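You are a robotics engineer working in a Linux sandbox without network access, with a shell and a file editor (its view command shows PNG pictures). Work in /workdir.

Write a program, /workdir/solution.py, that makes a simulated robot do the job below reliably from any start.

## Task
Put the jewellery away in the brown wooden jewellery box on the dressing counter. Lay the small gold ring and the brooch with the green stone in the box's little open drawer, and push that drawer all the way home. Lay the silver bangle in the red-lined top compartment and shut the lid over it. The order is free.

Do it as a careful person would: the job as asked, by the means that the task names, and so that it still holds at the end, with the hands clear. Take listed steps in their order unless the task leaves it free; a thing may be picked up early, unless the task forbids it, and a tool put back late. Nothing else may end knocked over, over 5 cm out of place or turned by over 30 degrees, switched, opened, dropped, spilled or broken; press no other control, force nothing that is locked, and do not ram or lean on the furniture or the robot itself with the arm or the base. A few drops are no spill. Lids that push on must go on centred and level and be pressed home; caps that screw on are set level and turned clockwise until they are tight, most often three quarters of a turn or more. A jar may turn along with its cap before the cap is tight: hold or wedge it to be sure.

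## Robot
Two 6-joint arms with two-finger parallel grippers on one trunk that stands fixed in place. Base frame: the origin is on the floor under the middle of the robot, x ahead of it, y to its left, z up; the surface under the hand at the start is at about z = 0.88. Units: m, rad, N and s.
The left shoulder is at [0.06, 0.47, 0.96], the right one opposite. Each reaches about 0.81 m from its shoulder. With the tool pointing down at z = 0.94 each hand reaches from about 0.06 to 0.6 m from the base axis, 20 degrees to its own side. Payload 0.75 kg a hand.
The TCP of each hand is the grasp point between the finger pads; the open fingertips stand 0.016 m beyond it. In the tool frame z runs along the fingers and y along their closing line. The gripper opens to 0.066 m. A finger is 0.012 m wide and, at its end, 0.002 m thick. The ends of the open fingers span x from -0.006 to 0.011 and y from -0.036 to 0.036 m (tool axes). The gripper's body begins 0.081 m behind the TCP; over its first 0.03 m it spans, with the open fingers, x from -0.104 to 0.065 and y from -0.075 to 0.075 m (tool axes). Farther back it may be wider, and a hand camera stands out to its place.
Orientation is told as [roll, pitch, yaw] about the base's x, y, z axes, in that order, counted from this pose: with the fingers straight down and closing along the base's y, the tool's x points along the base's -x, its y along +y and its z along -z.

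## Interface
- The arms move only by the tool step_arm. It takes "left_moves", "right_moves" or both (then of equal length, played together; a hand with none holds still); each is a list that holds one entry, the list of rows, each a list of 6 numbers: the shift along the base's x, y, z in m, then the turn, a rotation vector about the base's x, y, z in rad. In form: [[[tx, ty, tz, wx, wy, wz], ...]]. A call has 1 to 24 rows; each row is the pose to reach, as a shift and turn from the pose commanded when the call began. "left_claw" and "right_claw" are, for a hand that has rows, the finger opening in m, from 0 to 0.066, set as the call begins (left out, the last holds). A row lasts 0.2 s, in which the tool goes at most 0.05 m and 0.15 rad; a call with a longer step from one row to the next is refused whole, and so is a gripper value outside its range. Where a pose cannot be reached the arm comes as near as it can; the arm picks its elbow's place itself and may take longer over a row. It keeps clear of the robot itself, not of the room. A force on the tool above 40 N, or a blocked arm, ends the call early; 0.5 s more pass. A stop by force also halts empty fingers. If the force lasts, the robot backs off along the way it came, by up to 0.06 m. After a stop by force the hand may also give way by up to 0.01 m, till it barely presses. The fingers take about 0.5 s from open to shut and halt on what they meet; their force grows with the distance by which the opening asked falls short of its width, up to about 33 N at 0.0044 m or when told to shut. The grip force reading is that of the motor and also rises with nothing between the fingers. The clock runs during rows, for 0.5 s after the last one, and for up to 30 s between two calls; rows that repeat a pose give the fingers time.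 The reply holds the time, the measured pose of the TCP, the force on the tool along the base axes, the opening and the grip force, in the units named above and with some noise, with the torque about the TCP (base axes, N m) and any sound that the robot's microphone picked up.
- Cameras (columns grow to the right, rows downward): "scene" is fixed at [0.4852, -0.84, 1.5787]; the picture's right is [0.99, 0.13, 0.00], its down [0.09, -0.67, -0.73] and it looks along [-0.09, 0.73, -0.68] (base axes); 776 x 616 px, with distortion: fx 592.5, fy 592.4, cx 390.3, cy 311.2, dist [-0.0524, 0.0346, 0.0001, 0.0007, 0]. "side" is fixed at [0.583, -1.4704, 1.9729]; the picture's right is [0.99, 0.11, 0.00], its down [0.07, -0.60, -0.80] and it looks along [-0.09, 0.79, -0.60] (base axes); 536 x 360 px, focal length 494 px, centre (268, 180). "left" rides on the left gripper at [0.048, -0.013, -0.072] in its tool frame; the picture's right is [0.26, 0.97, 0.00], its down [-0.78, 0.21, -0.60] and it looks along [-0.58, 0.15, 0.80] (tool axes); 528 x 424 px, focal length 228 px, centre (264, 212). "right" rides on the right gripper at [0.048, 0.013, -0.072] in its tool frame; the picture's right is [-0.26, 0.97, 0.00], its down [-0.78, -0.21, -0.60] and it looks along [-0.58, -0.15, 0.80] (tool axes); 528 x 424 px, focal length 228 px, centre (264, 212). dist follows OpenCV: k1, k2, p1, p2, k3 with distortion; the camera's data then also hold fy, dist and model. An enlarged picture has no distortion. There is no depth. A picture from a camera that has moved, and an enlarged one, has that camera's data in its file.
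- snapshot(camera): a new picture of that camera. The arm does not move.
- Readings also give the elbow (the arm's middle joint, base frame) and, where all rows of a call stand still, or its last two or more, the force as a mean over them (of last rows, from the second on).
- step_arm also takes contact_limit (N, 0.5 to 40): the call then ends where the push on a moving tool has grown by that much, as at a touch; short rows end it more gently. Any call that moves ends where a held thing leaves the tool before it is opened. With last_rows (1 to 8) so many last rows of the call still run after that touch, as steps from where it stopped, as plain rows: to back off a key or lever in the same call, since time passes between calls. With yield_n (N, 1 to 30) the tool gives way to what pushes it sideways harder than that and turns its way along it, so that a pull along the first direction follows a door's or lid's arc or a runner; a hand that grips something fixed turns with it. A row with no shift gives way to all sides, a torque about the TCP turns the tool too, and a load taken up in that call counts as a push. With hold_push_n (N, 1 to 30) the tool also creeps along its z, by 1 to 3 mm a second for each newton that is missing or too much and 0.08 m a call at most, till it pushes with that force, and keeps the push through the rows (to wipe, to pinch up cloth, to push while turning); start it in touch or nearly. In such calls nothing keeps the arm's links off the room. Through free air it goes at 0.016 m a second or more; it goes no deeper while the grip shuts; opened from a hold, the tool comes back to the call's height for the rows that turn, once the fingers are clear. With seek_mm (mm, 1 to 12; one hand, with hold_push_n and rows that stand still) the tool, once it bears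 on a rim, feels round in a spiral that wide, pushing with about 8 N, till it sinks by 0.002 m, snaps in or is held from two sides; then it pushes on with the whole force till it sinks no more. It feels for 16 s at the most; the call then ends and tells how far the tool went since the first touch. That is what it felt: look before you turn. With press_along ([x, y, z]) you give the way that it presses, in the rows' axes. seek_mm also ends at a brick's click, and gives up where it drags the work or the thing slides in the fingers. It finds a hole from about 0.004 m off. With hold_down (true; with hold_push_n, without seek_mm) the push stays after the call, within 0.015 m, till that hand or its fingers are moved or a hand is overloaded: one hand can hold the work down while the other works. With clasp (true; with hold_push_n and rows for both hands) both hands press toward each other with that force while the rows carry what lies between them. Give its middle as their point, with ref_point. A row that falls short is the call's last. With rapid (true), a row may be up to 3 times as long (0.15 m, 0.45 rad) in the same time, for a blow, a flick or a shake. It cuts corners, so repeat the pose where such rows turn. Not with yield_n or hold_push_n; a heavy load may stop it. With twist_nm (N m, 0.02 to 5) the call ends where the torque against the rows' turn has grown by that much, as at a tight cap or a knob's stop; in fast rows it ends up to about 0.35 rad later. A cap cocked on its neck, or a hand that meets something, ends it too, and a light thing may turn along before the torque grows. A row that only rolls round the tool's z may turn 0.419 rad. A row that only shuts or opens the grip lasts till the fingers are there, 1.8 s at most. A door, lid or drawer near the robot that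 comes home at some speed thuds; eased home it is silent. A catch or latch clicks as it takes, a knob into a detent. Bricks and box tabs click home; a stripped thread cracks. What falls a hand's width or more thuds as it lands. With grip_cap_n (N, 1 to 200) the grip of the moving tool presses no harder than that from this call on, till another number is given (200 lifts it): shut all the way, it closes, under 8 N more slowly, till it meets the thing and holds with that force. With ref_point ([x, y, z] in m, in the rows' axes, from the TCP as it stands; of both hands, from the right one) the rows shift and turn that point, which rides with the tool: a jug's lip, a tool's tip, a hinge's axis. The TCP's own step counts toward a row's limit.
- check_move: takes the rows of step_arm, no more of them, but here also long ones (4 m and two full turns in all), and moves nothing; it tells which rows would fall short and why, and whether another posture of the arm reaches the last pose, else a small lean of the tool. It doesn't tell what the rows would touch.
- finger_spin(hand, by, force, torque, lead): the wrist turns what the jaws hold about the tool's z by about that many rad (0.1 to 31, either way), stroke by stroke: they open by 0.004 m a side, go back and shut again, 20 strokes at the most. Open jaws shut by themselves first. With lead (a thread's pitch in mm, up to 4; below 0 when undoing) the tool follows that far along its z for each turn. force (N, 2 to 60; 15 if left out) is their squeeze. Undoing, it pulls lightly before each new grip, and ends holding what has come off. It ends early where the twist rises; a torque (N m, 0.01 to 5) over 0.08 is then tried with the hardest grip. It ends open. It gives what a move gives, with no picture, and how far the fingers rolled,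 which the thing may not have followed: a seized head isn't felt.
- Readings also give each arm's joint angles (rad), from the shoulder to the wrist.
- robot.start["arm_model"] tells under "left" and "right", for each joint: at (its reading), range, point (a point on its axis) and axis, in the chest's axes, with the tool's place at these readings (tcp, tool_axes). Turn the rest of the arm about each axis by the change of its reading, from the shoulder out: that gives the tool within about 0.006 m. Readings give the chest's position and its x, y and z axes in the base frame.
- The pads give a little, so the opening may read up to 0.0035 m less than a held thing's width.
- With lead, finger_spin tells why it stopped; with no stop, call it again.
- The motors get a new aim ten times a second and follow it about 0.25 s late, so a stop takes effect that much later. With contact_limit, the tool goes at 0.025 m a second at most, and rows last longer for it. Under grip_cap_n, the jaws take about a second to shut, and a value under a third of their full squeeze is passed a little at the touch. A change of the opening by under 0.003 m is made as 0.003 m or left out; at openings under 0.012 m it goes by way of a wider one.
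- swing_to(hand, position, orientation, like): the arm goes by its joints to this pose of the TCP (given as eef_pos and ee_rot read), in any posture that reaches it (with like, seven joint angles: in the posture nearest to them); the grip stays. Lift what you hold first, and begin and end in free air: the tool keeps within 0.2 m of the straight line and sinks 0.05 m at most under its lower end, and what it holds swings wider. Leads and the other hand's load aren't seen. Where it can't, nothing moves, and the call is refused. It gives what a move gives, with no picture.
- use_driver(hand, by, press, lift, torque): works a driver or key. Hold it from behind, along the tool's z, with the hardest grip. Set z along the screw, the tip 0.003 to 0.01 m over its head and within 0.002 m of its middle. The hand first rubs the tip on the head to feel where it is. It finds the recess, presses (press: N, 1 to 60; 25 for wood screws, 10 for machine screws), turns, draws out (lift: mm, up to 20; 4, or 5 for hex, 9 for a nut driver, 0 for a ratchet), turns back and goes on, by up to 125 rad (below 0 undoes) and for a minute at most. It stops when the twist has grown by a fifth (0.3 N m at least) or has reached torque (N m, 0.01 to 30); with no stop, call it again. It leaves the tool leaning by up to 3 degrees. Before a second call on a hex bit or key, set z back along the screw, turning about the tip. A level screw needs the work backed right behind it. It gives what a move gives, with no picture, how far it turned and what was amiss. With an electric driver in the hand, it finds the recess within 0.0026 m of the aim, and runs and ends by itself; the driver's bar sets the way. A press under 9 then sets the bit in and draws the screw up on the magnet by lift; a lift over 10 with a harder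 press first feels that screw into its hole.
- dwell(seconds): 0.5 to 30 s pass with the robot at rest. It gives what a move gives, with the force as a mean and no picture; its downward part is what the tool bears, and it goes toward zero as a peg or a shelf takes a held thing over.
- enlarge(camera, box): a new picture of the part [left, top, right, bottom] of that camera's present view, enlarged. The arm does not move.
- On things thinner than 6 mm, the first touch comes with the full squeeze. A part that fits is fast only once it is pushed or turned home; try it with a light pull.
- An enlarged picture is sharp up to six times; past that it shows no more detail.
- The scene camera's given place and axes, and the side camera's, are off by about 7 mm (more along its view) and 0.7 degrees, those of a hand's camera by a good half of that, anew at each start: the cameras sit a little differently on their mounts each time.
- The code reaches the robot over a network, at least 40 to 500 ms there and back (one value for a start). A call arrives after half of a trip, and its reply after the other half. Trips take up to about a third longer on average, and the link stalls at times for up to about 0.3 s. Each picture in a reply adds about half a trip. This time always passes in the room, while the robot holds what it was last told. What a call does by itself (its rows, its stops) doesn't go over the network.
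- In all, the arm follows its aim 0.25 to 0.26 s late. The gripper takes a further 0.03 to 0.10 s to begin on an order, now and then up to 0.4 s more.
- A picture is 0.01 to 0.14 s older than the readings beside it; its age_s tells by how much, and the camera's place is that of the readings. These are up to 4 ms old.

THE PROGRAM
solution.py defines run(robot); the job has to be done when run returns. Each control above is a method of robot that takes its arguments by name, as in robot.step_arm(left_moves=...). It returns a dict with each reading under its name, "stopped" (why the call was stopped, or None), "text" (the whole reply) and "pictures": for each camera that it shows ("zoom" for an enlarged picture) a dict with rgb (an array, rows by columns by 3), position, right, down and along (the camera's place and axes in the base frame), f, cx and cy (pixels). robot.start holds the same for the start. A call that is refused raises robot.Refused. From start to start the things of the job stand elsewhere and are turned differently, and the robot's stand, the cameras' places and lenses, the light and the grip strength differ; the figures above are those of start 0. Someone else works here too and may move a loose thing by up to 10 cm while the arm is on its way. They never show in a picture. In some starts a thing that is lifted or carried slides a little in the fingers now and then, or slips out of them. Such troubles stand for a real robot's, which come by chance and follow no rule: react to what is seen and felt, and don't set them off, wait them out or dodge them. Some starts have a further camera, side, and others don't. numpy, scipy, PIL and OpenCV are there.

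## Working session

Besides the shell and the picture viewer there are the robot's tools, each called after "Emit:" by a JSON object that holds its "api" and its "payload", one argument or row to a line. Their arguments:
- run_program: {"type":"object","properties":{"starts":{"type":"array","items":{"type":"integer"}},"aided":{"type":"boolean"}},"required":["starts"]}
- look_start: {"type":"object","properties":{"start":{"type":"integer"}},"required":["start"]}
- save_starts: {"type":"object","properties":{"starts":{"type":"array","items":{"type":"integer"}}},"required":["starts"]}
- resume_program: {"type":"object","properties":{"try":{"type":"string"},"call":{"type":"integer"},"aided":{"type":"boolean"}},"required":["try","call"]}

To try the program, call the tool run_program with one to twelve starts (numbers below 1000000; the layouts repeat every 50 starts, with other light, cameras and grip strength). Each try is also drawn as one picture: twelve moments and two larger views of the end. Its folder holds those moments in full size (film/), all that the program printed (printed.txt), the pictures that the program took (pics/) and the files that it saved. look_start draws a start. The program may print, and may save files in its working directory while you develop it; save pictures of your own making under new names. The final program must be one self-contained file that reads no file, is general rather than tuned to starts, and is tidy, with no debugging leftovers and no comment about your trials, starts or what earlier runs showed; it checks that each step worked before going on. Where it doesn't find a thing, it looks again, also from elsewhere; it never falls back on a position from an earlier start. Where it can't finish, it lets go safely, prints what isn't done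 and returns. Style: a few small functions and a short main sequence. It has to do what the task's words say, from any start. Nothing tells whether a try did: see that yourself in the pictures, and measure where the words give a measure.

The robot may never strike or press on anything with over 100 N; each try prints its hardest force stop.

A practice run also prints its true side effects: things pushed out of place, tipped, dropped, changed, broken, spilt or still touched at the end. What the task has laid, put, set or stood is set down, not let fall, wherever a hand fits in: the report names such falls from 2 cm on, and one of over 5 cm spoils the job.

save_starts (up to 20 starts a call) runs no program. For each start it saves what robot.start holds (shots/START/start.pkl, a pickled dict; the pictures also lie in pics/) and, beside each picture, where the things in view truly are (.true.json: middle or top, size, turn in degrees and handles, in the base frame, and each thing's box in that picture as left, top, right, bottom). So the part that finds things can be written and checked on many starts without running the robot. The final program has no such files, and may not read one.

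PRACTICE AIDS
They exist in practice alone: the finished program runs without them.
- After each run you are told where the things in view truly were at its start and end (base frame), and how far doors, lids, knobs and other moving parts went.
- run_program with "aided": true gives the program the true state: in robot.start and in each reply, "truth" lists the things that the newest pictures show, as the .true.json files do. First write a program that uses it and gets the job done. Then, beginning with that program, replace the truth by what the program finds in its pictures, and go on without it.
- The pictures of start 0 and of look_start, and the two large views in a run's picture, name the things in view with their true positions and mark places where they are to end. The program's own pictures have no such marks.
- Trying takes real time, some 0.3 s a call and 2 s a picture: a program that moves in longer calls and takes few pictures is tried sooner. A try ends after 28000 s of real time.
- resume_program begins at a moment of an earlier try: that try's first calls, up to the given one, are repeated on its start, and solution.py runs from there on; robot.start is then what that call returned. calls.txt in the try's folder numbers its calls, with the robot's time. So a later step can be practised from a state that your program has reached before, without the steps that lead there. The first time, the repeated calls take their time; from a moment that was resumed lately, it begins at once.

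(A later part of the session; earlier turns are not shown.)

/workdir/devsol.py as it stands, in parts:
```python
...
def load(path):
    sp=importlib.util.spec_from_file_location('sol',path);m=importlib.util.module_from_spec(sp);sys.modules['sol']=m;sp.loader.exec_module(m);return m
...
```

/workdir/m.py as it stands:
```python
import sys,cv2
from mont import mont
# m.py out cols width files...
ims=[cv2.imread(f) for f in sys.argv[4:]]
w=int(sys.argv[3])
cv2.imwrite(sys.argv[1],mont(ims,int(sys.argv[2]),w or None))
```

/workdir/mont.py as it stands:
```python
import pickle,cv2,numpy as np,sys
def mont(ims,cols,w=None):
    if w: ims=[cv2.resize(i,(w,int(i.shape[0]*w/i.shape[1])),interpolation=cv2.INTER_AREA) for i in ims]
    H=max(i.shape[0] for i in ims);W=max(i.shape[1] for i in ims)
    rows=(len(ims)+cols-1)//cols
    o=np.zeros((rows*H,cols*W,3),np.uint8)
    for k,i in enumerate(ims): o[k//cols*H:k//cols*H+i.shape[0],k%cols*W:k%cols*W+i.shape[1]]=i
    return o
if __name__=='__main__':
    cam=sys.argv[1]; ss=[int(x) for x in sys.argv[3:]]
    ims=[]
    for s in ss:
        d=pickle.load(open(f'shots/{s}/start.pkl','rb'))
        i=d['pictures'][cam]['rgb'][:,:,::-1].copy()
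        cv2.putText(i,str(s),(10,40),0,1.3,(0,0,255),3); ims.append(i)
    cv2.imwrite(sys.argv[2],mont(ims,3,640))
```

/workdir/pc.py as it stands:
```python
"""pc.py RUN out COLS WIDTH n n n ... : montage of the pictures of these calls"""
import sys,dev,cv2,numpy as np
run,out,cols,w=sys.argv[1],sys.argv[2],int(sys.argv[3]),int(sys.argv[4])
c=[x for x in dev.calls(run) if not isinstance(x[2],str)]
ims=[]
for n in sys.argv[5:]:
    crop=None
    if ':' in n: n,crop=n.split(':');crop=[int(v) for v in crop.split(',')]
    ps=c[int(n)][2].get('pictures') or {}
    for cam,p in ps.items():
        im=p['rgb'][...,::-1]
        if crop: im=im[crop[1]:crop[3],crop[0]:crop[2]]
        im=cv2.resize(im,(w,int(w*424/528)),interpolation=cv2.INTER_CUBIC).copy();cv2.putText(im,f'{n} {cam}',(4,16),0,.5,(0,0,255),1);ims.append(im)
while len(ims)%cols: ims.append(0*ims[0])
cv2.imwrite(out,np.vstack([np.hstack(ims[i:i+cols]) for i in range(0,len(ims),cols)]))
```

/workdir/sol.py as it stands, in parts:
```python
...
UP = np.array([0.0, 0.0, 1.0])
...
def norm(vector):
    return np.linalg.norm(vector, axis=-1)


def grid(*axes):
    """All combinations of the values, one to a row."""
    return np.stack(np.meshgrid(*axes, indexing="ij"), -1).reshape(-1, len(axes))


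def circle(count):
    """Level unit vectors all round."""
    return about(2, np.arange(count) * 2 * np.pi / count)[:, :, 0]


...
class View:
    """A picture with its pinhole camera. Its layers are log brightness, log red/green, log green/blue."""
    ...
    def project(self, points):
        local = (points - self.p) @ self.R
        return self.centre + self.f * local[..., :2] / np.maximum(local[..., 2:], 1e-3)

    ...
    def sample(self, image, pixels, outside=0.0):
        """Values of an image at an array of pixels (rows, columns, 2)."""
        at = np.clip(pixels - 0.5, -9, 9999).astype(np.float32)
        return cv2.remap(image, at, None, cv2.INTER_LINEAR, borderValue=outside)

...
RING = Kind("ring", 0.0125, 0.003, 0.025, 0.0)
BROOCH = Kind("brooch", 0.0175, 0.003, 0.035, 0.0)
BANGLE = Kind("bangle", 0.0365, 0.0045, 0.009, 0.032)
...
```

View /workdir/v/a.png

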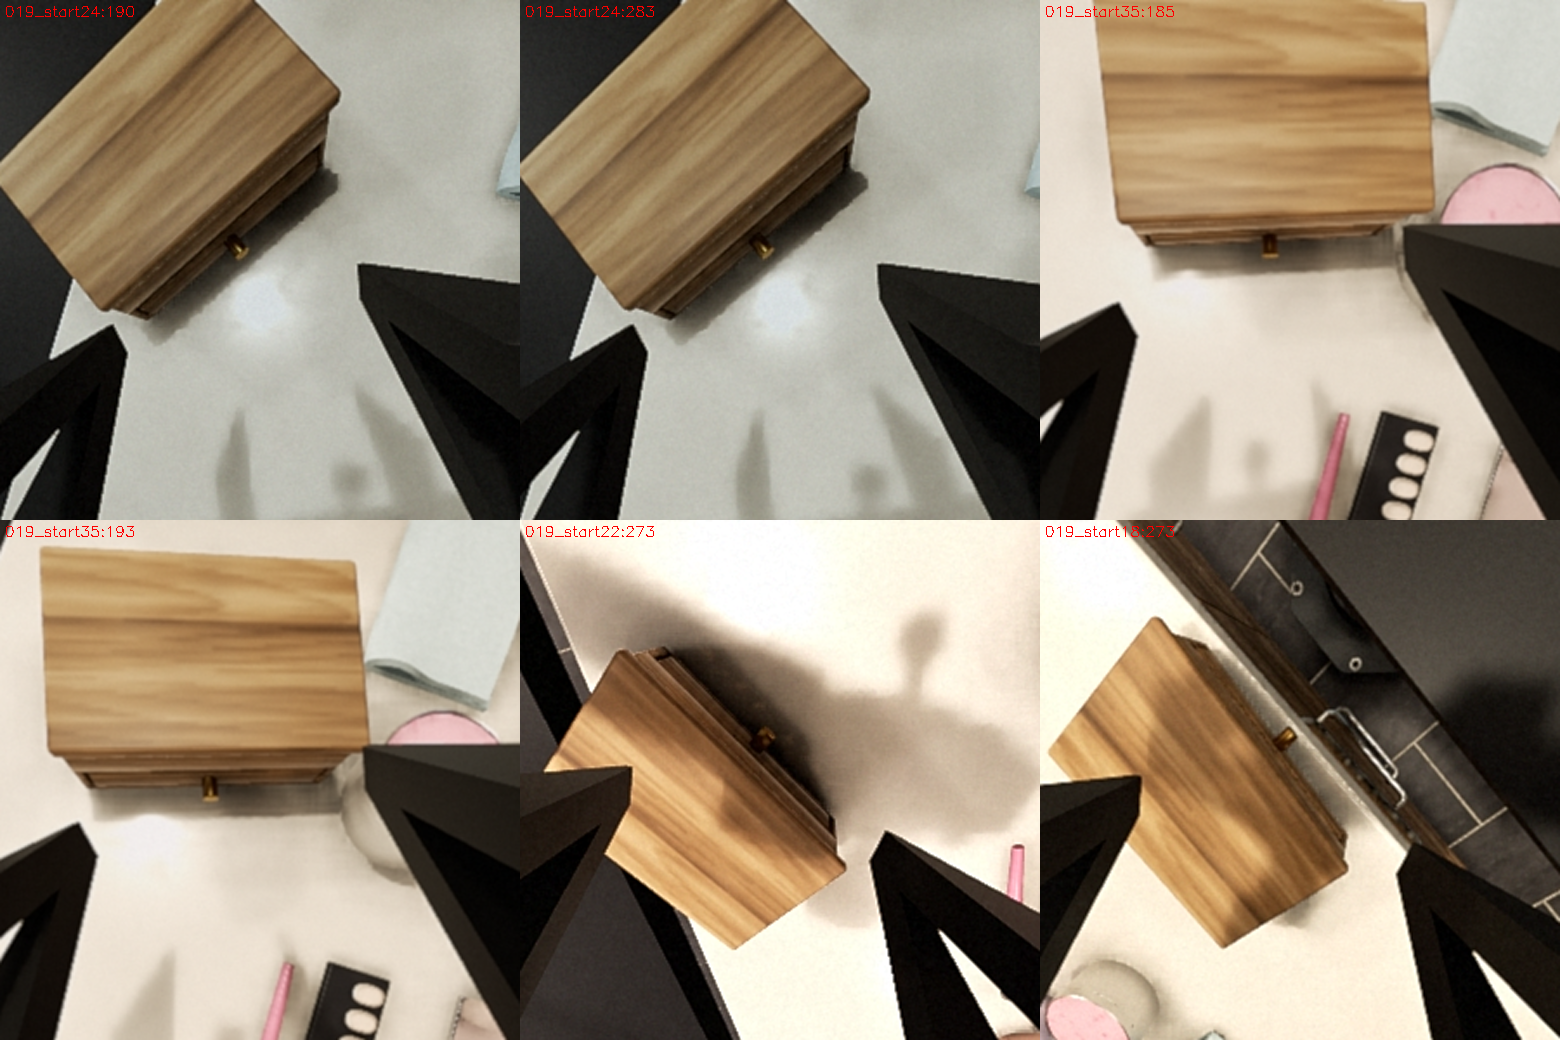

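```bash
cd /workdir; cat o1.txt o2.txt; cat t44.py; cat t32.py | head -40
```

```text
"""collect (view, box) of every see_box in runs -> data/sb_RUN.pkl"""
import sys,dev,exp,pickle,numpy as np,contextlib,io
from dataclasses import astuple
for run in sys.argv[1:]:
    sol=exp.load(f'runs/{run}/sol_used.py');r=dev.Replay(run);out=[];f=sol.Arm.see_box
    def g(arm,view,*a,**k):
        b=f(arm,view,*a,**k);v=arm.place_view(view,arm.error);v.layers=v.layers.astype(np.float16);out.append((r.n,astuple(v),astuple(b)));return b
    sol.Arm.see_box=g
    try:
        with contextlib.redirect_stdout(io.StringIO()): sol.run(r)
    except dev.End as e: print('end',e)
    pickle.dump(out,open(f'data/sb_{run}.pkl','wb'));print(run,len(out),flush=True)
from sol import *
import pickle,glob
from mont import mont
ims=[]
for f in sorted(glob.glob('data/insp_*.pkl')):
    o=[]
    for n,v,b,t in pickle.load(open(f,'rb')):
        v=View(*v);box=Box(*b)
        if t is None: continue
        sh=box if t<.03 else replace(box,x=box.world([.06,0,0])[0],y=box.world([.06,0,0])[1])
        m=drawer_by_knob(v,sh)+(t>.03)*.06;c=sh.local(v.p)-KNOB_END
        o.append('%.1f/f%.1f/k%.1f(%d)'%(t*1e3,box.drawer*1e3,m*1e3,np.degrees(np.arctan2(c[0],c[2]))))
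        if t<.03:
            y,x=np.meshgrid(np.arange(-.02,.02,.0002),np.arange(.03,-.025,-.0002));L=v.sample(v.layers,v.project(sh.world(KNOB_END+np.dstack([x,y,0*x]))))
            r=np.exp(L[...,1]);g=np.exp(-L[...,2]);k=np.exp(L[...,0])*3/(r+1+g);im=np.clip(np.dstack([k*g,k,k*r])-8,0,255).astype(np.uint8)
            for d,col in((t,(0,255,0)),(m,(0,0,255))): cv2.line(im,(0,int((.03-d)/.0002)),(50,int((.03-d)/.0002)),col)
            cv2.putText(im,o[-1],(2,14),0,.45,(255,0,0));ims.append(im)
    print(f[10:-4],*o)
cv2.imwrite('v/a.png',mont(ims,6))
```

```bash
cd /workdir; sleep 120; cat o1.txt o2.txt; ps aux | grep ds2 | head
```

```text
Trouble: the left arm was stopped: stopped in row 23 (left hand): the force on the tool passed its limit at 40 N (the readings are from after the stop); the commanded pose is now the measured one.
Trouble: the fingers missed the brooch.
Trouble: the fingers missed the brooch.
Trouble: the fingers missed the brooch.
Trouble: the fingers missed the brooch.
Trouble: the fingers missed the brooch.
Trouble: the fingers missed the brooch.
Not done: lay the brooch in the drawer; lay the ring in the drawer; shut the drawer.
019_start17 7
The jewellery is put away.
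017_start10 6
The jewellery is put away.
017_start11 6
agent     8873  0.0  0.0   4320  2644 ?        S    23:24   0:00 grep ds2
```

```bash
cd /workdir; cat > t47.py <<'EOF'
from sol import *
import pickle,glob,sys
def silhouette(kind,eye,middles,major,tube,inner):
    out=circle(48)
    core=middles[:,None]+major*out
    n=np.cross(np.cross(UP,out),core-eye);n/=norm(n)[...,None];n*=np.sign((n*out).sum(-1))[...,None]
    sides=[1,-1] if inner else [1]
    return np.concatenate([core+s*tube*n for s in sides],1),np.concatenate([s*n for s in sides],1)
PAR={'ring':(0.0095,0.003,True,0.003),'bangle':(0.032,0.0045,True,0.0045),'brooch':(0.016,0.0015,False,0.002)}
def measure(view,kind,place,dbg=False):
    major,tube,inner,h=PAR[kind.name]
    mid=place+kind.half*UP;d=mid-view.p;dist=norm(d);d/=dist
    a=np.cross(d,view.R[:,1]);a/=norm(a);b=np.cross(d,a)
    best=np.zeros(3)
    for deep,side in((0.002,0.0006),(0.0005,0.0002)):
        g=best+grid(np.arange(-14,15)*deep if deep>0.001 else np.arange(-5,6)*deep,np.arange(-4,5)*side,np.arange(-4,5)*side)
        m=mid+g@np.array([d,a,b])
        pts,n=silhouette(kind,view.p,m,major,tube,inner)
        w=0.0005 if deep>0.001 else 0.0004
        pa,pb=view.project(pts+w*n),view.project(pts-w*n)
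        diff=norm((view.sample(view.layers,pa)-view.sample(view.layers,pb))*np.float32([.5,1,1]))
        ok=view.sample(view.clear,pa)>0.99
        s=(np.sqrt(diff)*ok).sum(1)/np.maximum(ok.sum(1),10)
        best=g[s.argmax()]
        if deep>0.001: prof=s.reshape(29,-1).max(1)
    return m[s.argmax()]-h*UP,prof
KINDS={k.name:k for k in (RING,BROOCH,BANGLE)}
def views():
    for f in sorted(glob.glob('data/tk_*.pkl')):
        for t in pickle.load(open(f,'rb')):
            yield t,[(v,View(v['layers'].astype(np.float32),v['p'],v['R'],v['f'],v['centre'],v['clear'].astype(np.float32))) for v in t['views']]
if __name__=='__main__':
  for t,vs in views():
    k=KINDS[t['kind']];ref=t['touch'][-1] if t['touch'] else 0.882
    o=[]
    for v,view in vs:
        if v['seen'] is None: o.append('  None');continue
        m,prof=measure(view,k,v['seen']);o.append('%6.1f%s'%((m[2]-ref)*1e3,'t' if v['touches'] else ''))
    print(t['run'][2:],t['n'],t['arm'][0],'%-6s'%k.name,'ok ' if t['ok'] else 'BAD','touch %5.1f'%((ref-.882)*1e3),*o)
EOF
OMP_NUM_THREADS=1 python t47.py
```

```text
7_start10 13 r bangle ok  touch   9.6   -3.9   -4.9   -5.5t
7_start10 42 l bangle ok  touch   7.8  -32.7  -15.4  -25.5t
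7_start10 85 r brooch ok  touch   9.3   -5.1  -37.4    1.7t    2.1t
7_start10 123 l brooch ok  touch   3.7    0.1    1.3    0.1    1.0t   -4.6t
7_start10 173 r ring   ok  touch  10.2   -4.6   -0.6   -0.4t   -3.0t
7_start10 212 l ring   ok  touch   0.6   -8.0   -6.5   -4.6t
7_start11 13 r bangle ok  touch   4.8   11.7  -15.0  -22.3t
7_start11 44 l bangle ok  touch   1.5  -27.5  -25.8  -20.6t
7_start11 98 r brooch ok  touch   5.2   -1.4   -0.8    0.3t
7_start11 128 l brooch ok  touch  78.0   -1.1    0.1    3.0t
7_start11 163 r ring   ok  touch   2.7   -8.3   -6.0   -5.1t
7_start11 192 l ring   ok  touch  77.2   -3.1   -1.6   -2.3t
9_start17 13 r bangle ok  touch  -5.7   -1.8   -8.0    8.6t
9_start17 62 r brooch BAD touch   4.5   -4.2   -2.5   -3.1t   -3.0t
9_start17 94 r brooch BAD touch  -0.3    4.8    3.8    3.8t
9_start17 121 r brooch BAD touch  -1.8    3.8    4.3    4.0t
9_start17 145 r brooch BAD touch   2.3   -4.1    0.5   -5.3t   -7.5t
9_start17 180 r brooch BAD touch   2.4    1.0   -4.1   -4.9t   -6.1t
9_start17 213 r brooch BAD touch   2.4   -3.6   -2.9   -6.0t
9_start18 14 r bangle ok  touch  10.3   10.4  -12.6   -8.4t
9_start18 44 l bangle ok  touch   1.3   -7.6  -24.2  -22.1t
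9_start18 88 r brooch ok  touch  11.6  -33.8  -24.5    1.8t    1.3t
9_start18 126 l brooch ok  touch  -1.2   -0.4    0.2    0.9t
9_start18 166 r ring   ok  touch  11.5   -8.0   -4.1   -3.4t
9_start18 193 l ring   ok  touch  -2.0   -5.4   -7.0  -13.8t
```

```bash
cd /workdir; cat > t48.py <<'EOF'
from t47 import *
from mont import mont
want=sys.argv[1];ims=[]
for t,vs in views():
    k=KINDS[t['kind']]
    if k.name!=want or not t['ok']: continue
    v,view=vs[1]
    if v['seen'] is None: continue
    ref=t['touch'][-1];mid=v['seen']+k.half*UP;d=mid-view.p;mid=view.p+d*(ref+k.half-view.p[2])/d[2]
    major,tube,inner,h=PAR[want]
    c=view.project(mid);r=view.f*(k.radius+0.008)/norm(mid-view.p)*1.1;S=380/(2*r)
    M=np.array([[S,0,-S*(c[0]-r-0.5)],[0,S,-S*(c[1]-r-0.5)]]);im=cv2.warpAffine(v['rgb'][...,::-1],M,(380,380),flags=cv2.INTER_CUBIC)
    m,_=measure(view,k,v['seen'])
    for mm,col in((mid+(h-k.half)*UP,(0,255,0)),(m+h*UP,(0,0,255))):
        for p in view.project(silhouette(k,view.p,mm[None],major,tube,inner)[0][0])[::2]: cv2.circle(im,tuple(np.int32(S*(p-c+r))),1,col,-1)
    cv2.putText(im,'%s %d %.1f'%(t['run'][2:],v['n'],(m[2]-ref)*1e3),(2,14),0,.5,(255,0,0));ims.append(im)
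cv2.imwrite(sys.argv[2],mont(ims[:8],4))
EOF
export OMP_NUM_THREADS=1; python t48.py bangle v/a.png; python t48.py ring v/b.png; python t48.py brooch v/c.png; python m.py v/d.png 1 1520 v/b.png v/c.png
```

```text
(no output)
```

View /workdir/v/a.png

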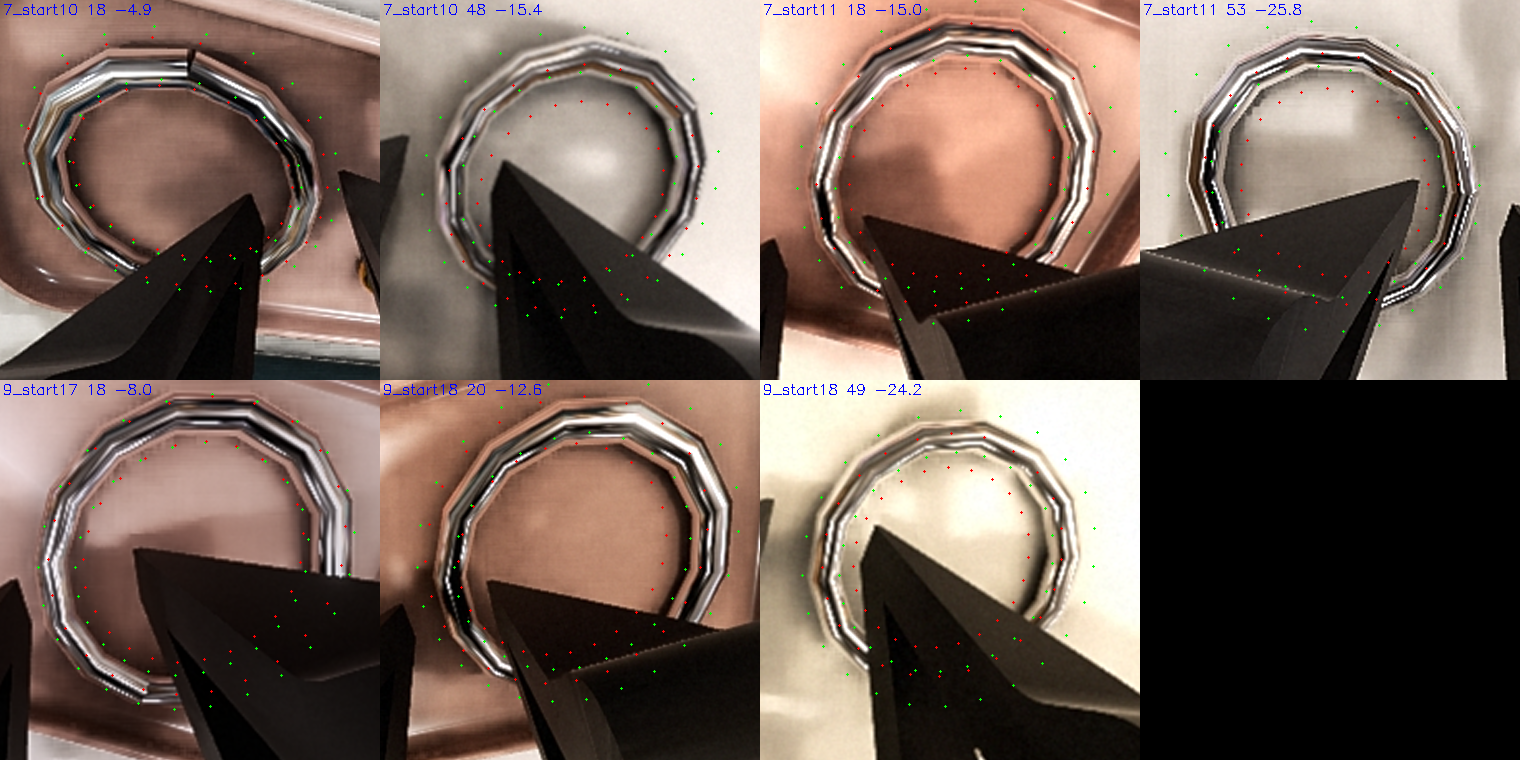

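View /workdir/v/d.png

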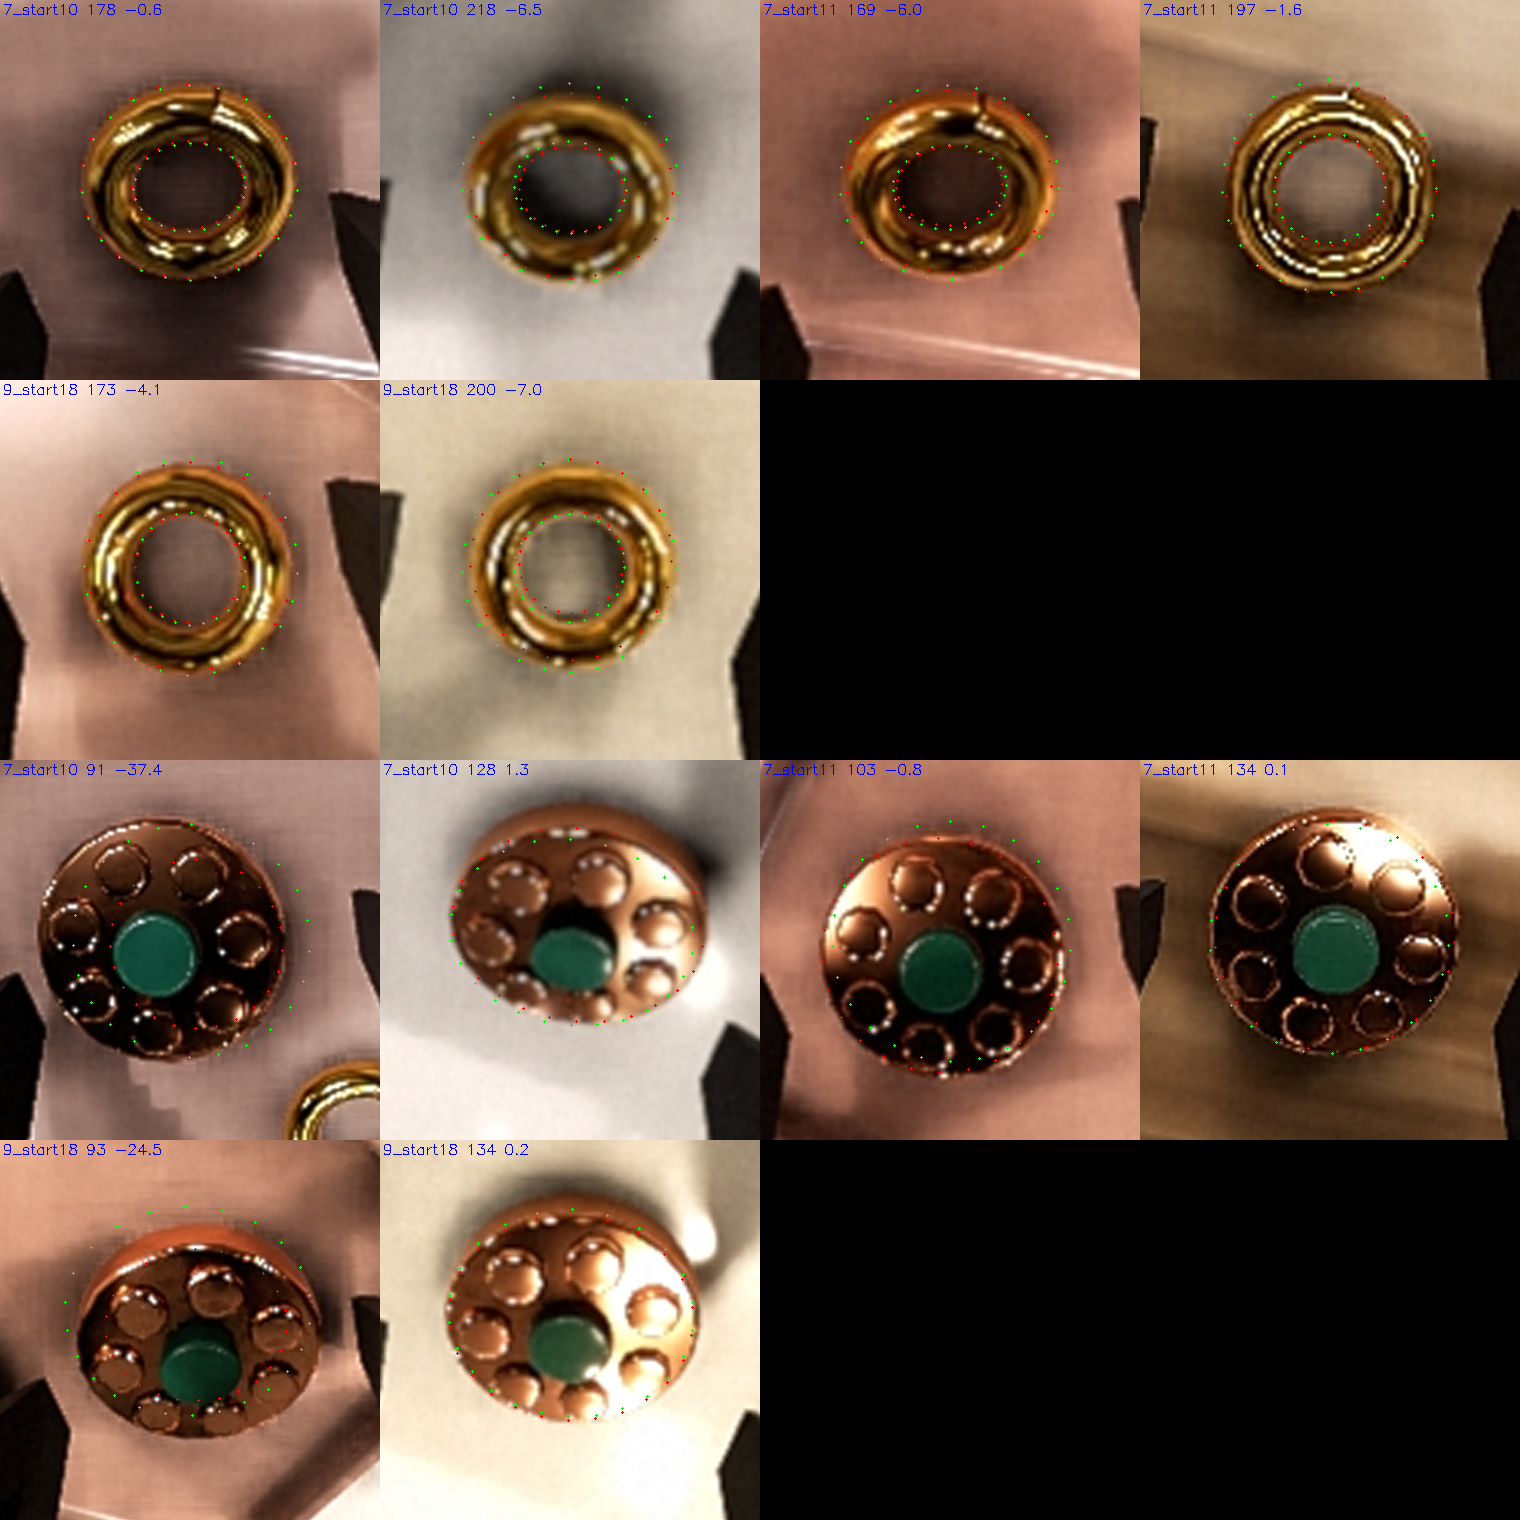

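```bash
cd /workdir; sleep 420; grep -c start o1.txt o2.txt; cat > t49.py <<'EOF'
from t47 import *
import time
def edgy(view,w):
    L=cv2.GaussianBlur(view.layers*np.float32(w),(0,0),0.5)
    return np.sqrt((np.stack(np.gradient(L,axis=(0,1)))**2).sum((0,3)))
def gauge(view,kind,place,major,h,prof,E,count=32):
    offs,ws=np.array(prof).T
    mid=place+kind.half*UP;d=mid-view.p;d/=norm(d)
    a=np.cross(d,view.R[:,1]);a/=norm(a);ax=np.array([d,a,np.cross(d,a)])
    out=circle(count);n=np.cross(np.cross(UP,out),mid+major*out-view.p);n/=norm(n)[:,None];n*=np.sign((n*out).sum(1))[:,None]
    pts=(major*out+offs[:,None,None]*1e-3*n)
    best=mid
    for deep,side,k in((0.003,0.0008,9),(0.001,0.0003,4)):
        m=best+grid(np.arange(-k,k+1)*deep,*[np.arange(-5,6)*side]*2)@ax
        px=view.project(m[:,None]+pts.reshape(-1,3))
        ok=view.sample(view.clear,px).reshape(len(m),len(offs),-1).min(1)>0.99
        s=((ws@view.sample(E,px).reshape(len(m),len(offs),-1))*ok).sum(1)/np.maximum(ok.sum(1),10)
        best=m[s.argmax()]
    return best-h*UP
def band(t,g=1.0): return [(o*t,1) for o in(-.75,-.25,.25,.75)]+[(s*(t+o*g),-1) for o in(1,2) for s in(-1,1)]
def edge(g): return [(0,2),(g,-1),(-g,-1)]
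def outer(g): return [(0,1),(g,-1)]
lg=lambda e,c=0.03:np.log(e+c)
V={'bangle':{'band4':lambda v:(0.0315,0.0045,band(4,.8),lg(edgy(v,[.5,1,1]))),'band3':lambda v:(0.0315,0.0045,band(3.2,1),lg(edgy(v,[.5,1,1]))),'band4raw':lambda v:(0.0315,0.0045,band(3.5,1),np.minimum(edgy(v,[1,0,0]),.25))},
 'ring':{'band':lambda v:(0.0093,0.003,band(3,.8),lg(edgy(v,[.5,1,1]))),'yel':lambda v:(0.0093,0.003,[(-2.4,1),(2.4,1),(-3.6,-1),(3.6,-1)],np.minimum(v.layers[...,2],.9)),
   'edge':lambda v:(0.0093,0.003,[(3,1),(-3,1),(4.2,-1),(-4.2,-1)],lg(edgy(v,[.5,1,1]))),'edgecol':lambda v:(0.0093,0.003,[(3,1),(-3,1),(4.2,-1),(-4.2,-1)],lg(edgy(v,[.1,1,1])))},
 'brooch':{'outer':lambda v:(0.0172,0.0055,outer(1.5),lg(edgy(v,[.5,1,1]))),'edge':lambda v:(0.0172,0.0055,edge(1.3),lg(edgy(v,[.5,1,1]))),'tube':lambda v:(0.0152,0.003,[(2.3,1),(3.8,-1)],lg(edgy(v,[.5,1,1])))}}
if __name__=='__main__':
  res={}
  for t,vs in views():
    k=KINDS[t['kind']]
    if not t['ok'] or k.name not in sys.argv[1:]: continue
    ref=t['touch'][-1]
    for i,(v,view) in enumerate(vs):
        if v['seen'] is None: continue
        for name,f in V[k.name].items():
            res.setdefault((k.name,name,'hover' if i==0 else 'touch' if v['touches'] else 'low'),[]).append((gauge(view,k,v['seen'],*f(view))[2]-ref)*1e3)
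  for key,e in sorted(res.items()):
    e=np.array(e);m=np.median(e);print(key,len(e),'median %.1f'%m,'dev',np.percentile(abs(e-m),[50,80,95,100]).round(1))
EOF
OMP_NUM_THREADS=1 python t49.py ring brooch bangle
```

```text
o1.txt:8
o2.txt:9
('bangle', 'band3', 'hover') 28 median -3.8 dev [ 2.1  4.7  9.5 11.2]
('bangle', 'band3', 'low') 28 median -3.6 dev [ 1.5  4.1  9.7 10.8]
('bangle', 'band3', 'touch') 28 median -4.1 dev [ 1.8  5.2  8.8 10.4]
('bangle', 'band4', 'hover') 28 median -5.3 dev [ 2.3  4.2  8.7 10.3]
('bangle', 'band4', 'low') 28 median -4.6 dev [1.  3.1 9.1 9.8]
('bangle', 'band4', 'touch') 28 median -6.1 dev [3.2 4.8 6.7 9.3]
('bangle', 'band4raw', 'hover') 28 median -5.0 dev [ 2.9  5.6 11.  16.2]
('bangle', 'band4raw', 'low') 28 median -4.6 dev [ 2.2  5.4 10.7 14.8]
('bangle', 'band4raw', 'touch') 28 median -5.2 dev [ 3.2  6.1  9.3 11.4]
('brooch', 'edge', 'hover') 26 median 0.2 dev [0.8 1.6 3.7 6.8]
('brooch', 'edge', 'low') 27 median -0.1 dev [0.5 1.2 2.1 6.5]
('brooch', 'edge', 'touch') 34 median -0.0 dev [0.6 1.3 4.3 6.5]
('brooch', 'outer', 'hover') 26 median 0.8 dev [0.6 1.9 5.6 7.4]
('brooch', 'outer', 'low') 27 median 0.7 dev [0.7 1.3 1.8 7.3]
('brooch', 'outer', 'touch') 34 median 0.4 dev [0.8 1.5 4.5 6.9]
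('brooch', 'tube', 'hover') 26 median 2.1 dev [1.2 2.6 4.2 8.2]
('brooch', 'tube', 'low') 27 median 1.0 dev [0.8 1.5 3.1 7. ]
('brooch', 'tube', 'touch') 34 median 1.2 dev [1.  2.2 4.6 7.2]
('ring', 'band', 'hover') 24 median 3.2 dev [1.1 2.4 5.  5.6]
('ring', 'band', 'low') 24 median 2.7 dev [1.  1.6 2.7 4.4]
('ring', 'band', 'touch') 31 median 2.3 dev [1.5 2.3 4.2 5.7]
('ring', 'edge', 'hover') 24 median 0.1 dev [1.  1.9 3.2 6.2]
('ring', 'edge', 'low') 24 median -0.6 dev [1.3 2.1 2.8 5.4]
('ring', 'edge', 'touch') 31 median -1.6 dev [0.9 2.6 4.4 5.1]
('ring', 'edgecol', 'hover') 24 median 0.1 dev [1.  2.  3.1 6.3]
('ring', 'edgecol', 'low') 24 median -0.5 dev [1.5 2.5 3.7 4.8]
('ring', 'edgecol', 'touch') 31 median -1.0 dev [1.3 2.9 4.6 5.7]
('ring', 'yel', 'hover') 24 median -2.4 dev [0.7 2.5 4.5 5.2]
('ring', 'yel', 'low') 24 median -1.7 dev [1.1 3.2 4.9 5.2]
('ring', 'yel', 'touch') 31 median -1.5 dev [1.  2.9 4.9 5.8]
```

```bash
cd /workdir; sleep 200; cat > t50.py <<'EOF'
from t49 import *
best={'bangle':'band4','ring':'edge','brooch':'edge'};off={'bangle':-4.5,'ring':0,'brooch':0}
for t,vs in views():
    k=KINDS[t['kind']];ref=t['touch'][-1] if t['touch'] else 0.882
    e=[np.nan if v['seen'] is None else (gauge(view,k,v['seen'],*V[k.name][best[k.name]](view))[2]-ref)*1e3-off[k.name] for v,view in vs]
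    if not t['ok'] or np.nanmax(np.abs(e))>3.5: print(t['run'][2:],t['n'],t['arm'][0],'%-6s'%k.name,'ok ' if t['ok'] else 'BAD','touch %5.1f'%((ref-.882)*1e3),np.round(e,1),[v['n'] for v,_ in vs],'pitch %.0f'%np.degrees(np.arcsin(t['R'][2,0])))
EOF
OMP_NUM_THREADS=1 python t50.py; grep -c start o1.txt o2.txt
```

```text
7_start11 13 r bangle ok  touch   4.8 [-4.5 -2.5 -1.9] [16, 18, 25] pitch 8
7_start11 163 r ring   ok  touch   2.7 [-1.8 -1.8 -4.1] [166, 169, 177] pitch -15
7_start12 19 r bangle ok  touch   8.9 [-3.7  1.  -6. ] [23, 25, 30] pitch 15
7_start12 102 r brooch ok  touch   7.8 [-3.6 -2.  -2.2 -1.2] [105, 107, 113, 122] pitch 0
7_start13 13 r bangle ok  touch   8.0 [-11.1   1.3   3.5] [17, 20, 26] pitch -38
7_start13 50 l bangle ok  touch   0.8 [-3.5 -3.5 -2.6] [53, 55, 63] pitch 15
7_start13 134 l brooch ok  touch  79.6 [3.7 1.2 1.9 0.8] [137, 139, 148, 158] pitch -15
7_start13 211 l ring   BAD touch   0.0 [nan] [214] pitch -22
7_start6 13 r bangle ok  touch   6.7 [-2.5 -8.5 -5.8] [16, 18, 24] pitch 15
7_start8 13 r bangle ok  touch   6.2 [ 8.2  0.8 -3.7] [17, 19, 26] pitch 15
7_start8 104 r ring   BAD touch   0.0 [nan] [107] pitch -15
7_start9 13 r bangle ok  touch   7.0 [ -2.6  -0.5 -14.1] [16, 18, 24] pitch -7
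7_start9 42 l bangle ok  touch  -0.1 [-0.   1.2  3.8] [45, 47, 55] pitch 15
7_start9 85 r brooch ok  touch   8.4 [ 2.8 -1.  -1.1  4.2] [88, 90, 96, 105] pitch 0
7_start9 121 l brooch BAD touch   0.0 [nan] [125] pitch 15
7_start9 178 r ring   ok  touch   7.2 [ 0.5 -2.4 -5.3 -5.3] [181, 183, 189, 199] pitch -15
9_start17 13 r bangle ok  touch  -5.7 [4.8 9.4 7.6] [16, 18, 28] pitch 15
9_start17 62 r brooch BAD touch   4.5 [-3.7 -3.8 -4.5 -3.8] [65, 67, 75, 84] pitch -15
9_start17 94 r brooch BAD touch  -0.3 [4.7 2.7 2.8] [97, 99, 108] pitch 15
9_start17 121 r brooch BAD touch  -1.8 [4.3 4.2 3. ] [124, 126, 135] pitch 15
9_start17 145 r brooch BAD touch   2.3 [-4.9 -5.7 -6.8 -5.4] [148, 150, 158, 167] pitch -22
9_start17 180 r brooch BAD touch   2.4 [-5.  -4.2 -5.9 -4.6] [183, 185, 193, 203] pitch -22
9_start17 213 r brooch BAD touch   2.4 [-5.  -4.9 -4.3] [216, 218, 226] pitch -22
9_start18 14 r bangle ok  touch  10.3 [ 0.5 -3.4 -6.5] [17, 20, 25] pitch 7
9_start20 13 r bangle ok  touch   9.9 [-5.4  0.4 -7.3] [16, 19, 25] pitch 22
9_start20 44 l bangle ok  touch   2.5 [-6.6 -5.9 -2. ] [48, 50, 60] pitch 22
9_start20 169 r ring   BAD touch  17.6 [-11.3 -10.9 -10.7   nan] [172, 174, 176, 181] pitch -38
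9_start20 191 r ring   BAD touch  17.4 [-10.6  -9.5  -9.3   nan] [194, 197, 199, 204] pitch -38
9_start20 225 r ring   BAD touch   0.0 [nan] [228] pitch -38
9_start20 247 r ring   BAD touch   0.0 [nan] [250] pitch -38
9_start22 13 r bangle ok  touch   3.7 [-0.7  0.6 -3.8] [16, 18, 25] pitch -15
9_start23 52 l bangle ok  touch  11.2 [-8.9 -9.8 -4.9] [55, 58, 63] pitch 22
9_start23 126 l brooch ok  touch  10.0 [-6.7 -6.6 -6.5 -6.3] [129, 133, 138, 147] pitch 15
9_start23 167 r ring   BAD touch   0.0 [nan] [170] pitch 15
9_start23 212 l ring   ok  touch   9.9 [-6.1 -6.  -6.5 -6.8] [216, 221, 227, 237] pitch -22
9_start24 13 r bangle ok  touch   7.1 [-3.6 -0.6  2.2] [16, 18, 24] pitch 15
9_start25 13 r bangle ok  touch   2.0 [ 1.2 -0.2  5.7] [17, 19, 27] pitch 0
9_start27 13 r bangle ok  touch   4.8 [ 0.6 -1.5 -5.6] [17, 20, 28] pitch 22
9_start30 13 r bangle ok  touch   4.4 [-6.1 -1.3  0.1] [17, 19, 26] pitch 0
9_start30 47 l bangle ok  touch   4.6 [-4.  -0.2 -1.1] [51, 54, 61] pitch 22
o1.txt:10
o2.txt:10
```

```bash
cd /workdir; cat > t51.py <<'EOF'
from t49 import *
best={'bangle':'band4','ring':'edge','brooch':'edge'}
np.set_printoptions(precision=1,suppress=True,linewidth=200)
for t,vs in views():
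    if t['run'] not in sys.argv[1:]: continue
    k=KINDS[t['kind']]
    for v,view in vs:
        if v['seen'] is None or not v['touches']: continue
        g=gauge(view,k,v['seen'],*V[k.name][best[k.name]](view));p,R=v['tip']
        print(v['n'],t['arm'][0],k.name,t['ok'],'gauge in tool',(g+k.half*UP-p)@R*1e3,'seen in tool',(v['seen']+k.half*UP-p)@R*1e3,'lens',(view.p-p)@R*1e3,'R z-row',R[2]*57.3,'f',view.f)
EOF
OMP_NUM_THREADS=1 python t51.py 019_start17 019_start23 019_start22; grep -E "see_box|touch" runs/019_start17/trace.txt | cut -c1-140 | head -8; python pc.py 019_start17 v/a.png 2 760 108:130,60,400,277 135:130,60,400,277 84:130,60,400,277 28:130,60,400,277
```

```text
28 r bangle True gauge in tool [ 0.1 34.5 -6.5] seen in tool [-0.3 35.1 -3.3] lens [ 45.5  12.5 -88.4] R z-row [ 15.    0.  -55.3] f 228.4
75 r brooch False gauge in tool [2.5 0.4 2.3] seen in tool [ 5.   0.9 -3. ] lens [ 45.5  12.5 -88.4] R z-row [-15.2  -0.1 -55.2] f 228.4
84 r brooch False gauge in tool [-0.3  0.4  2.3] seen in tool [ 1.5  1.  -2.2] lens [ 45.5  12.5 -88.4] R z-row [-14.8  -0.1 -55.4] f 228.4
108 r brooch False gauge in tool [ 1.  -2.3 -4.3] seen in tool [-0.2 -0.7 -1.8] lens [ 45.5  12.5 -88.4] R z-row [ 15.3  -0.  -55.2] f 228.4
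135 r brooch False gauge in tool [ 0.7 -1.  -4.8] seen in tool [ 0.5  0.4 -1.8] lens [ 45.5  12.5 -88.4] R z-row [ 14.9  -0.1 -55.3] f 228.4
158 r brooch False gauge in tool [ 0.5 -1.5  5.9] seen in tool [ 4.2 -0.4 -3. ] lens [ 45.5  12.5 -88.4] R z-row [-22.2   0.6 -52.8] f 228.4
167 r brooch False gauge in tool [-1.2 -3.3  5.4] seen in tool [ 1.6 -2.1 -1.6] lens [ 45.5  12.5 -88.4] R z-row [-21.9   0.2 -53. ] f 228.4
193 r brooch False gauge in tool [ 1.1 -2.   5.4] seen in tool [ 4.2 -1.  -2.6] lens [ 45.5  12.5 -88.4] R z-row [-22.4   0.1 -52.7] f 228.4
203 r brooch False gauge in tool [-1.5 -3.3  4.7] seen in tool [ 0.9 -1.8 -1.3] lens [ 45.5  12.5 -88.4] R z-row [-22.4   0.3 -52.7] f 228.4
226 r brooch False gauge in tool [ 2.4 -2.5  2.5] seen in tool [ 4.1 -1.7 -2.9] lens [ 45.5  12.5 -88.4] R z-row [-22.4   0.2 -52.7] f 228.4
25 r bangle True gauge in tool [  0.2 -35.8   5.3] seen in tool [  1.4 -30.3  -3.6] lens [ 44.1  12.4 -88.3] R z-row [-14.7   0.1 -55.4] f 228.4
59 l bangle True gauge in tool [ -1.6 -31.3  -0.9] seen in tool [ -1.1 -29.9  -3.8] lens [ 44.8 -14.  -92.7] R z-row [ 15.3  -0.4 -55.2] f 228.4
106 r brooch True gauge in tool [ 0.2 -1.4 -2.2] seen in tool [-0.7  0.1 -1.8] lens [ 44.1  12.4 -88.3] R z-row [ 15.9   0.4 -55. ] f 228.4
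140 l brooch True gauge in tool [ 1.3  0.5 -2.7] seen in tool [ 1.1  0.7 -2.1] lens [ 44.8 -14.  -92.7] R z-row [  7.9  -0.2 -56.7] f 228.4
175 r ring True gauge in tool [-1.7 -1.5 -1.7] seen in tool [-1.9 -1.8 -1.9] lens [ 44.1  12.4 -88.3] R z-row [ 14.9  -0.1 -55.3] f 228.4
207 l ring True gauge in tool [-1.1 -1.4 -0.1] seen in tool [ 0.1 -1.4 -1.7] lens [ 44.8 -14.  -92.7] R z-row [-15.1   0.1 -55.3] f 228.4
30 r bangle True gauge in tool [-1.2 31.7 -3.1] seen in tool [-0.5 32.7 -4.1] lens [ 45.2  16.5 -87.3] R z-row [  8.   -0.2 -56.7] f 228.4
63 l bangle True gauge in tool [ -2.7 -32.8   3.7] seen in tool [ -1.4 -32.   -6. ] lens [ 48.4 -15.3 -90.4] R z-row [ 22.2  -0.2 -52.8] f 228.4
108 r brooch True gauge in tool [-2.5 -1.2 -2.1] seen in tool [-2.3 -0.6 -2.4] lens [ 45.2  16.5 -87.3] R z-row [ 15.3   0.2 -55.2] f 228.4
138 l brooch True gauge in tool [-0.  -0.2  2.7] seen in tool [ 2.5 -0.8 -3.2] lens [ 48.4 -15.4 -90.4] R z-row [ 15.4  -0.  -55.2] f 228.4
147 l brooch True gauge in tool [-1.5 -0.   2. ] seen in tool [ 1.3 -0.7 -3.8] lens [ 48.4 -15.4 -90.4] R z-row [ 14.7   0.1 -55.4] f 228.4
194 r ring True gauge in tool [-0.4 -0.2 -3.2] seen in tool [-1.  -0.1 -2.3] lens [ 45.2  16.5 -87.3] R z-row [  7.7  -0.1 -56.8] f 228.4
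227 l ring True gauge in tool [ 7.  -1.7  1.2] seen in tool [10.4 -3.1 -7. ] lens [ 48.4 -15.4 -90.4] R z-row [-22.1   0.2 -52.9] f 228.4
237 l ring True gauge in tool [-2.2 -0.7  5.6] seen in tool [ 3.  -2.5 -3.9] lens [ 48.4 -15.4 -90.4] R z-row [-21.9   0.1 -52.9] f 228.4
  9  18.2   see_box r [0.93] dtip [ -4.7   5.7 -11.9] [267.3  96.5] yaw 286.4 drawer 59.3 lid 85.0 T [272.  87.] 286.0 0.06 85.0
 27  42.5   touch off -5.7
 33  53.2   see_box r [0.7, 0.7, 0.0] dtip [-7.6  0.9  0.1] [268.5  95.7] yaw 286.4 drawer 59.3 lid 85.0 T [272.  87.] 286.0 0.06 85.0
 35  56.0   see_box r [0.77] dtip [ 0.2 -0.1  0.1] [268.4  95.8] yaw 286.4 drawer 59.3 lid 85.0 T [272.  87.] 286.0 0.06 85.0
 43  73.9   see_box l [0.9] dtip [0.9 9.9 5.7] [268.4  95.9] yaw 286.3 drawer 59.7 lid 85.0 T [272.  87.] 286.0 0.06 85.0
 46  76.9   see_box l [0.94] dtip [-1.  -0.6 -0.7] [268.7  96.1] yaw 286.4 drawer 59.9 lid 85.0 T [272.  87.] 286.0 0.06 85.0
 74 134.1   touch off 4.5
 83 142.0   touch off 0.0
```

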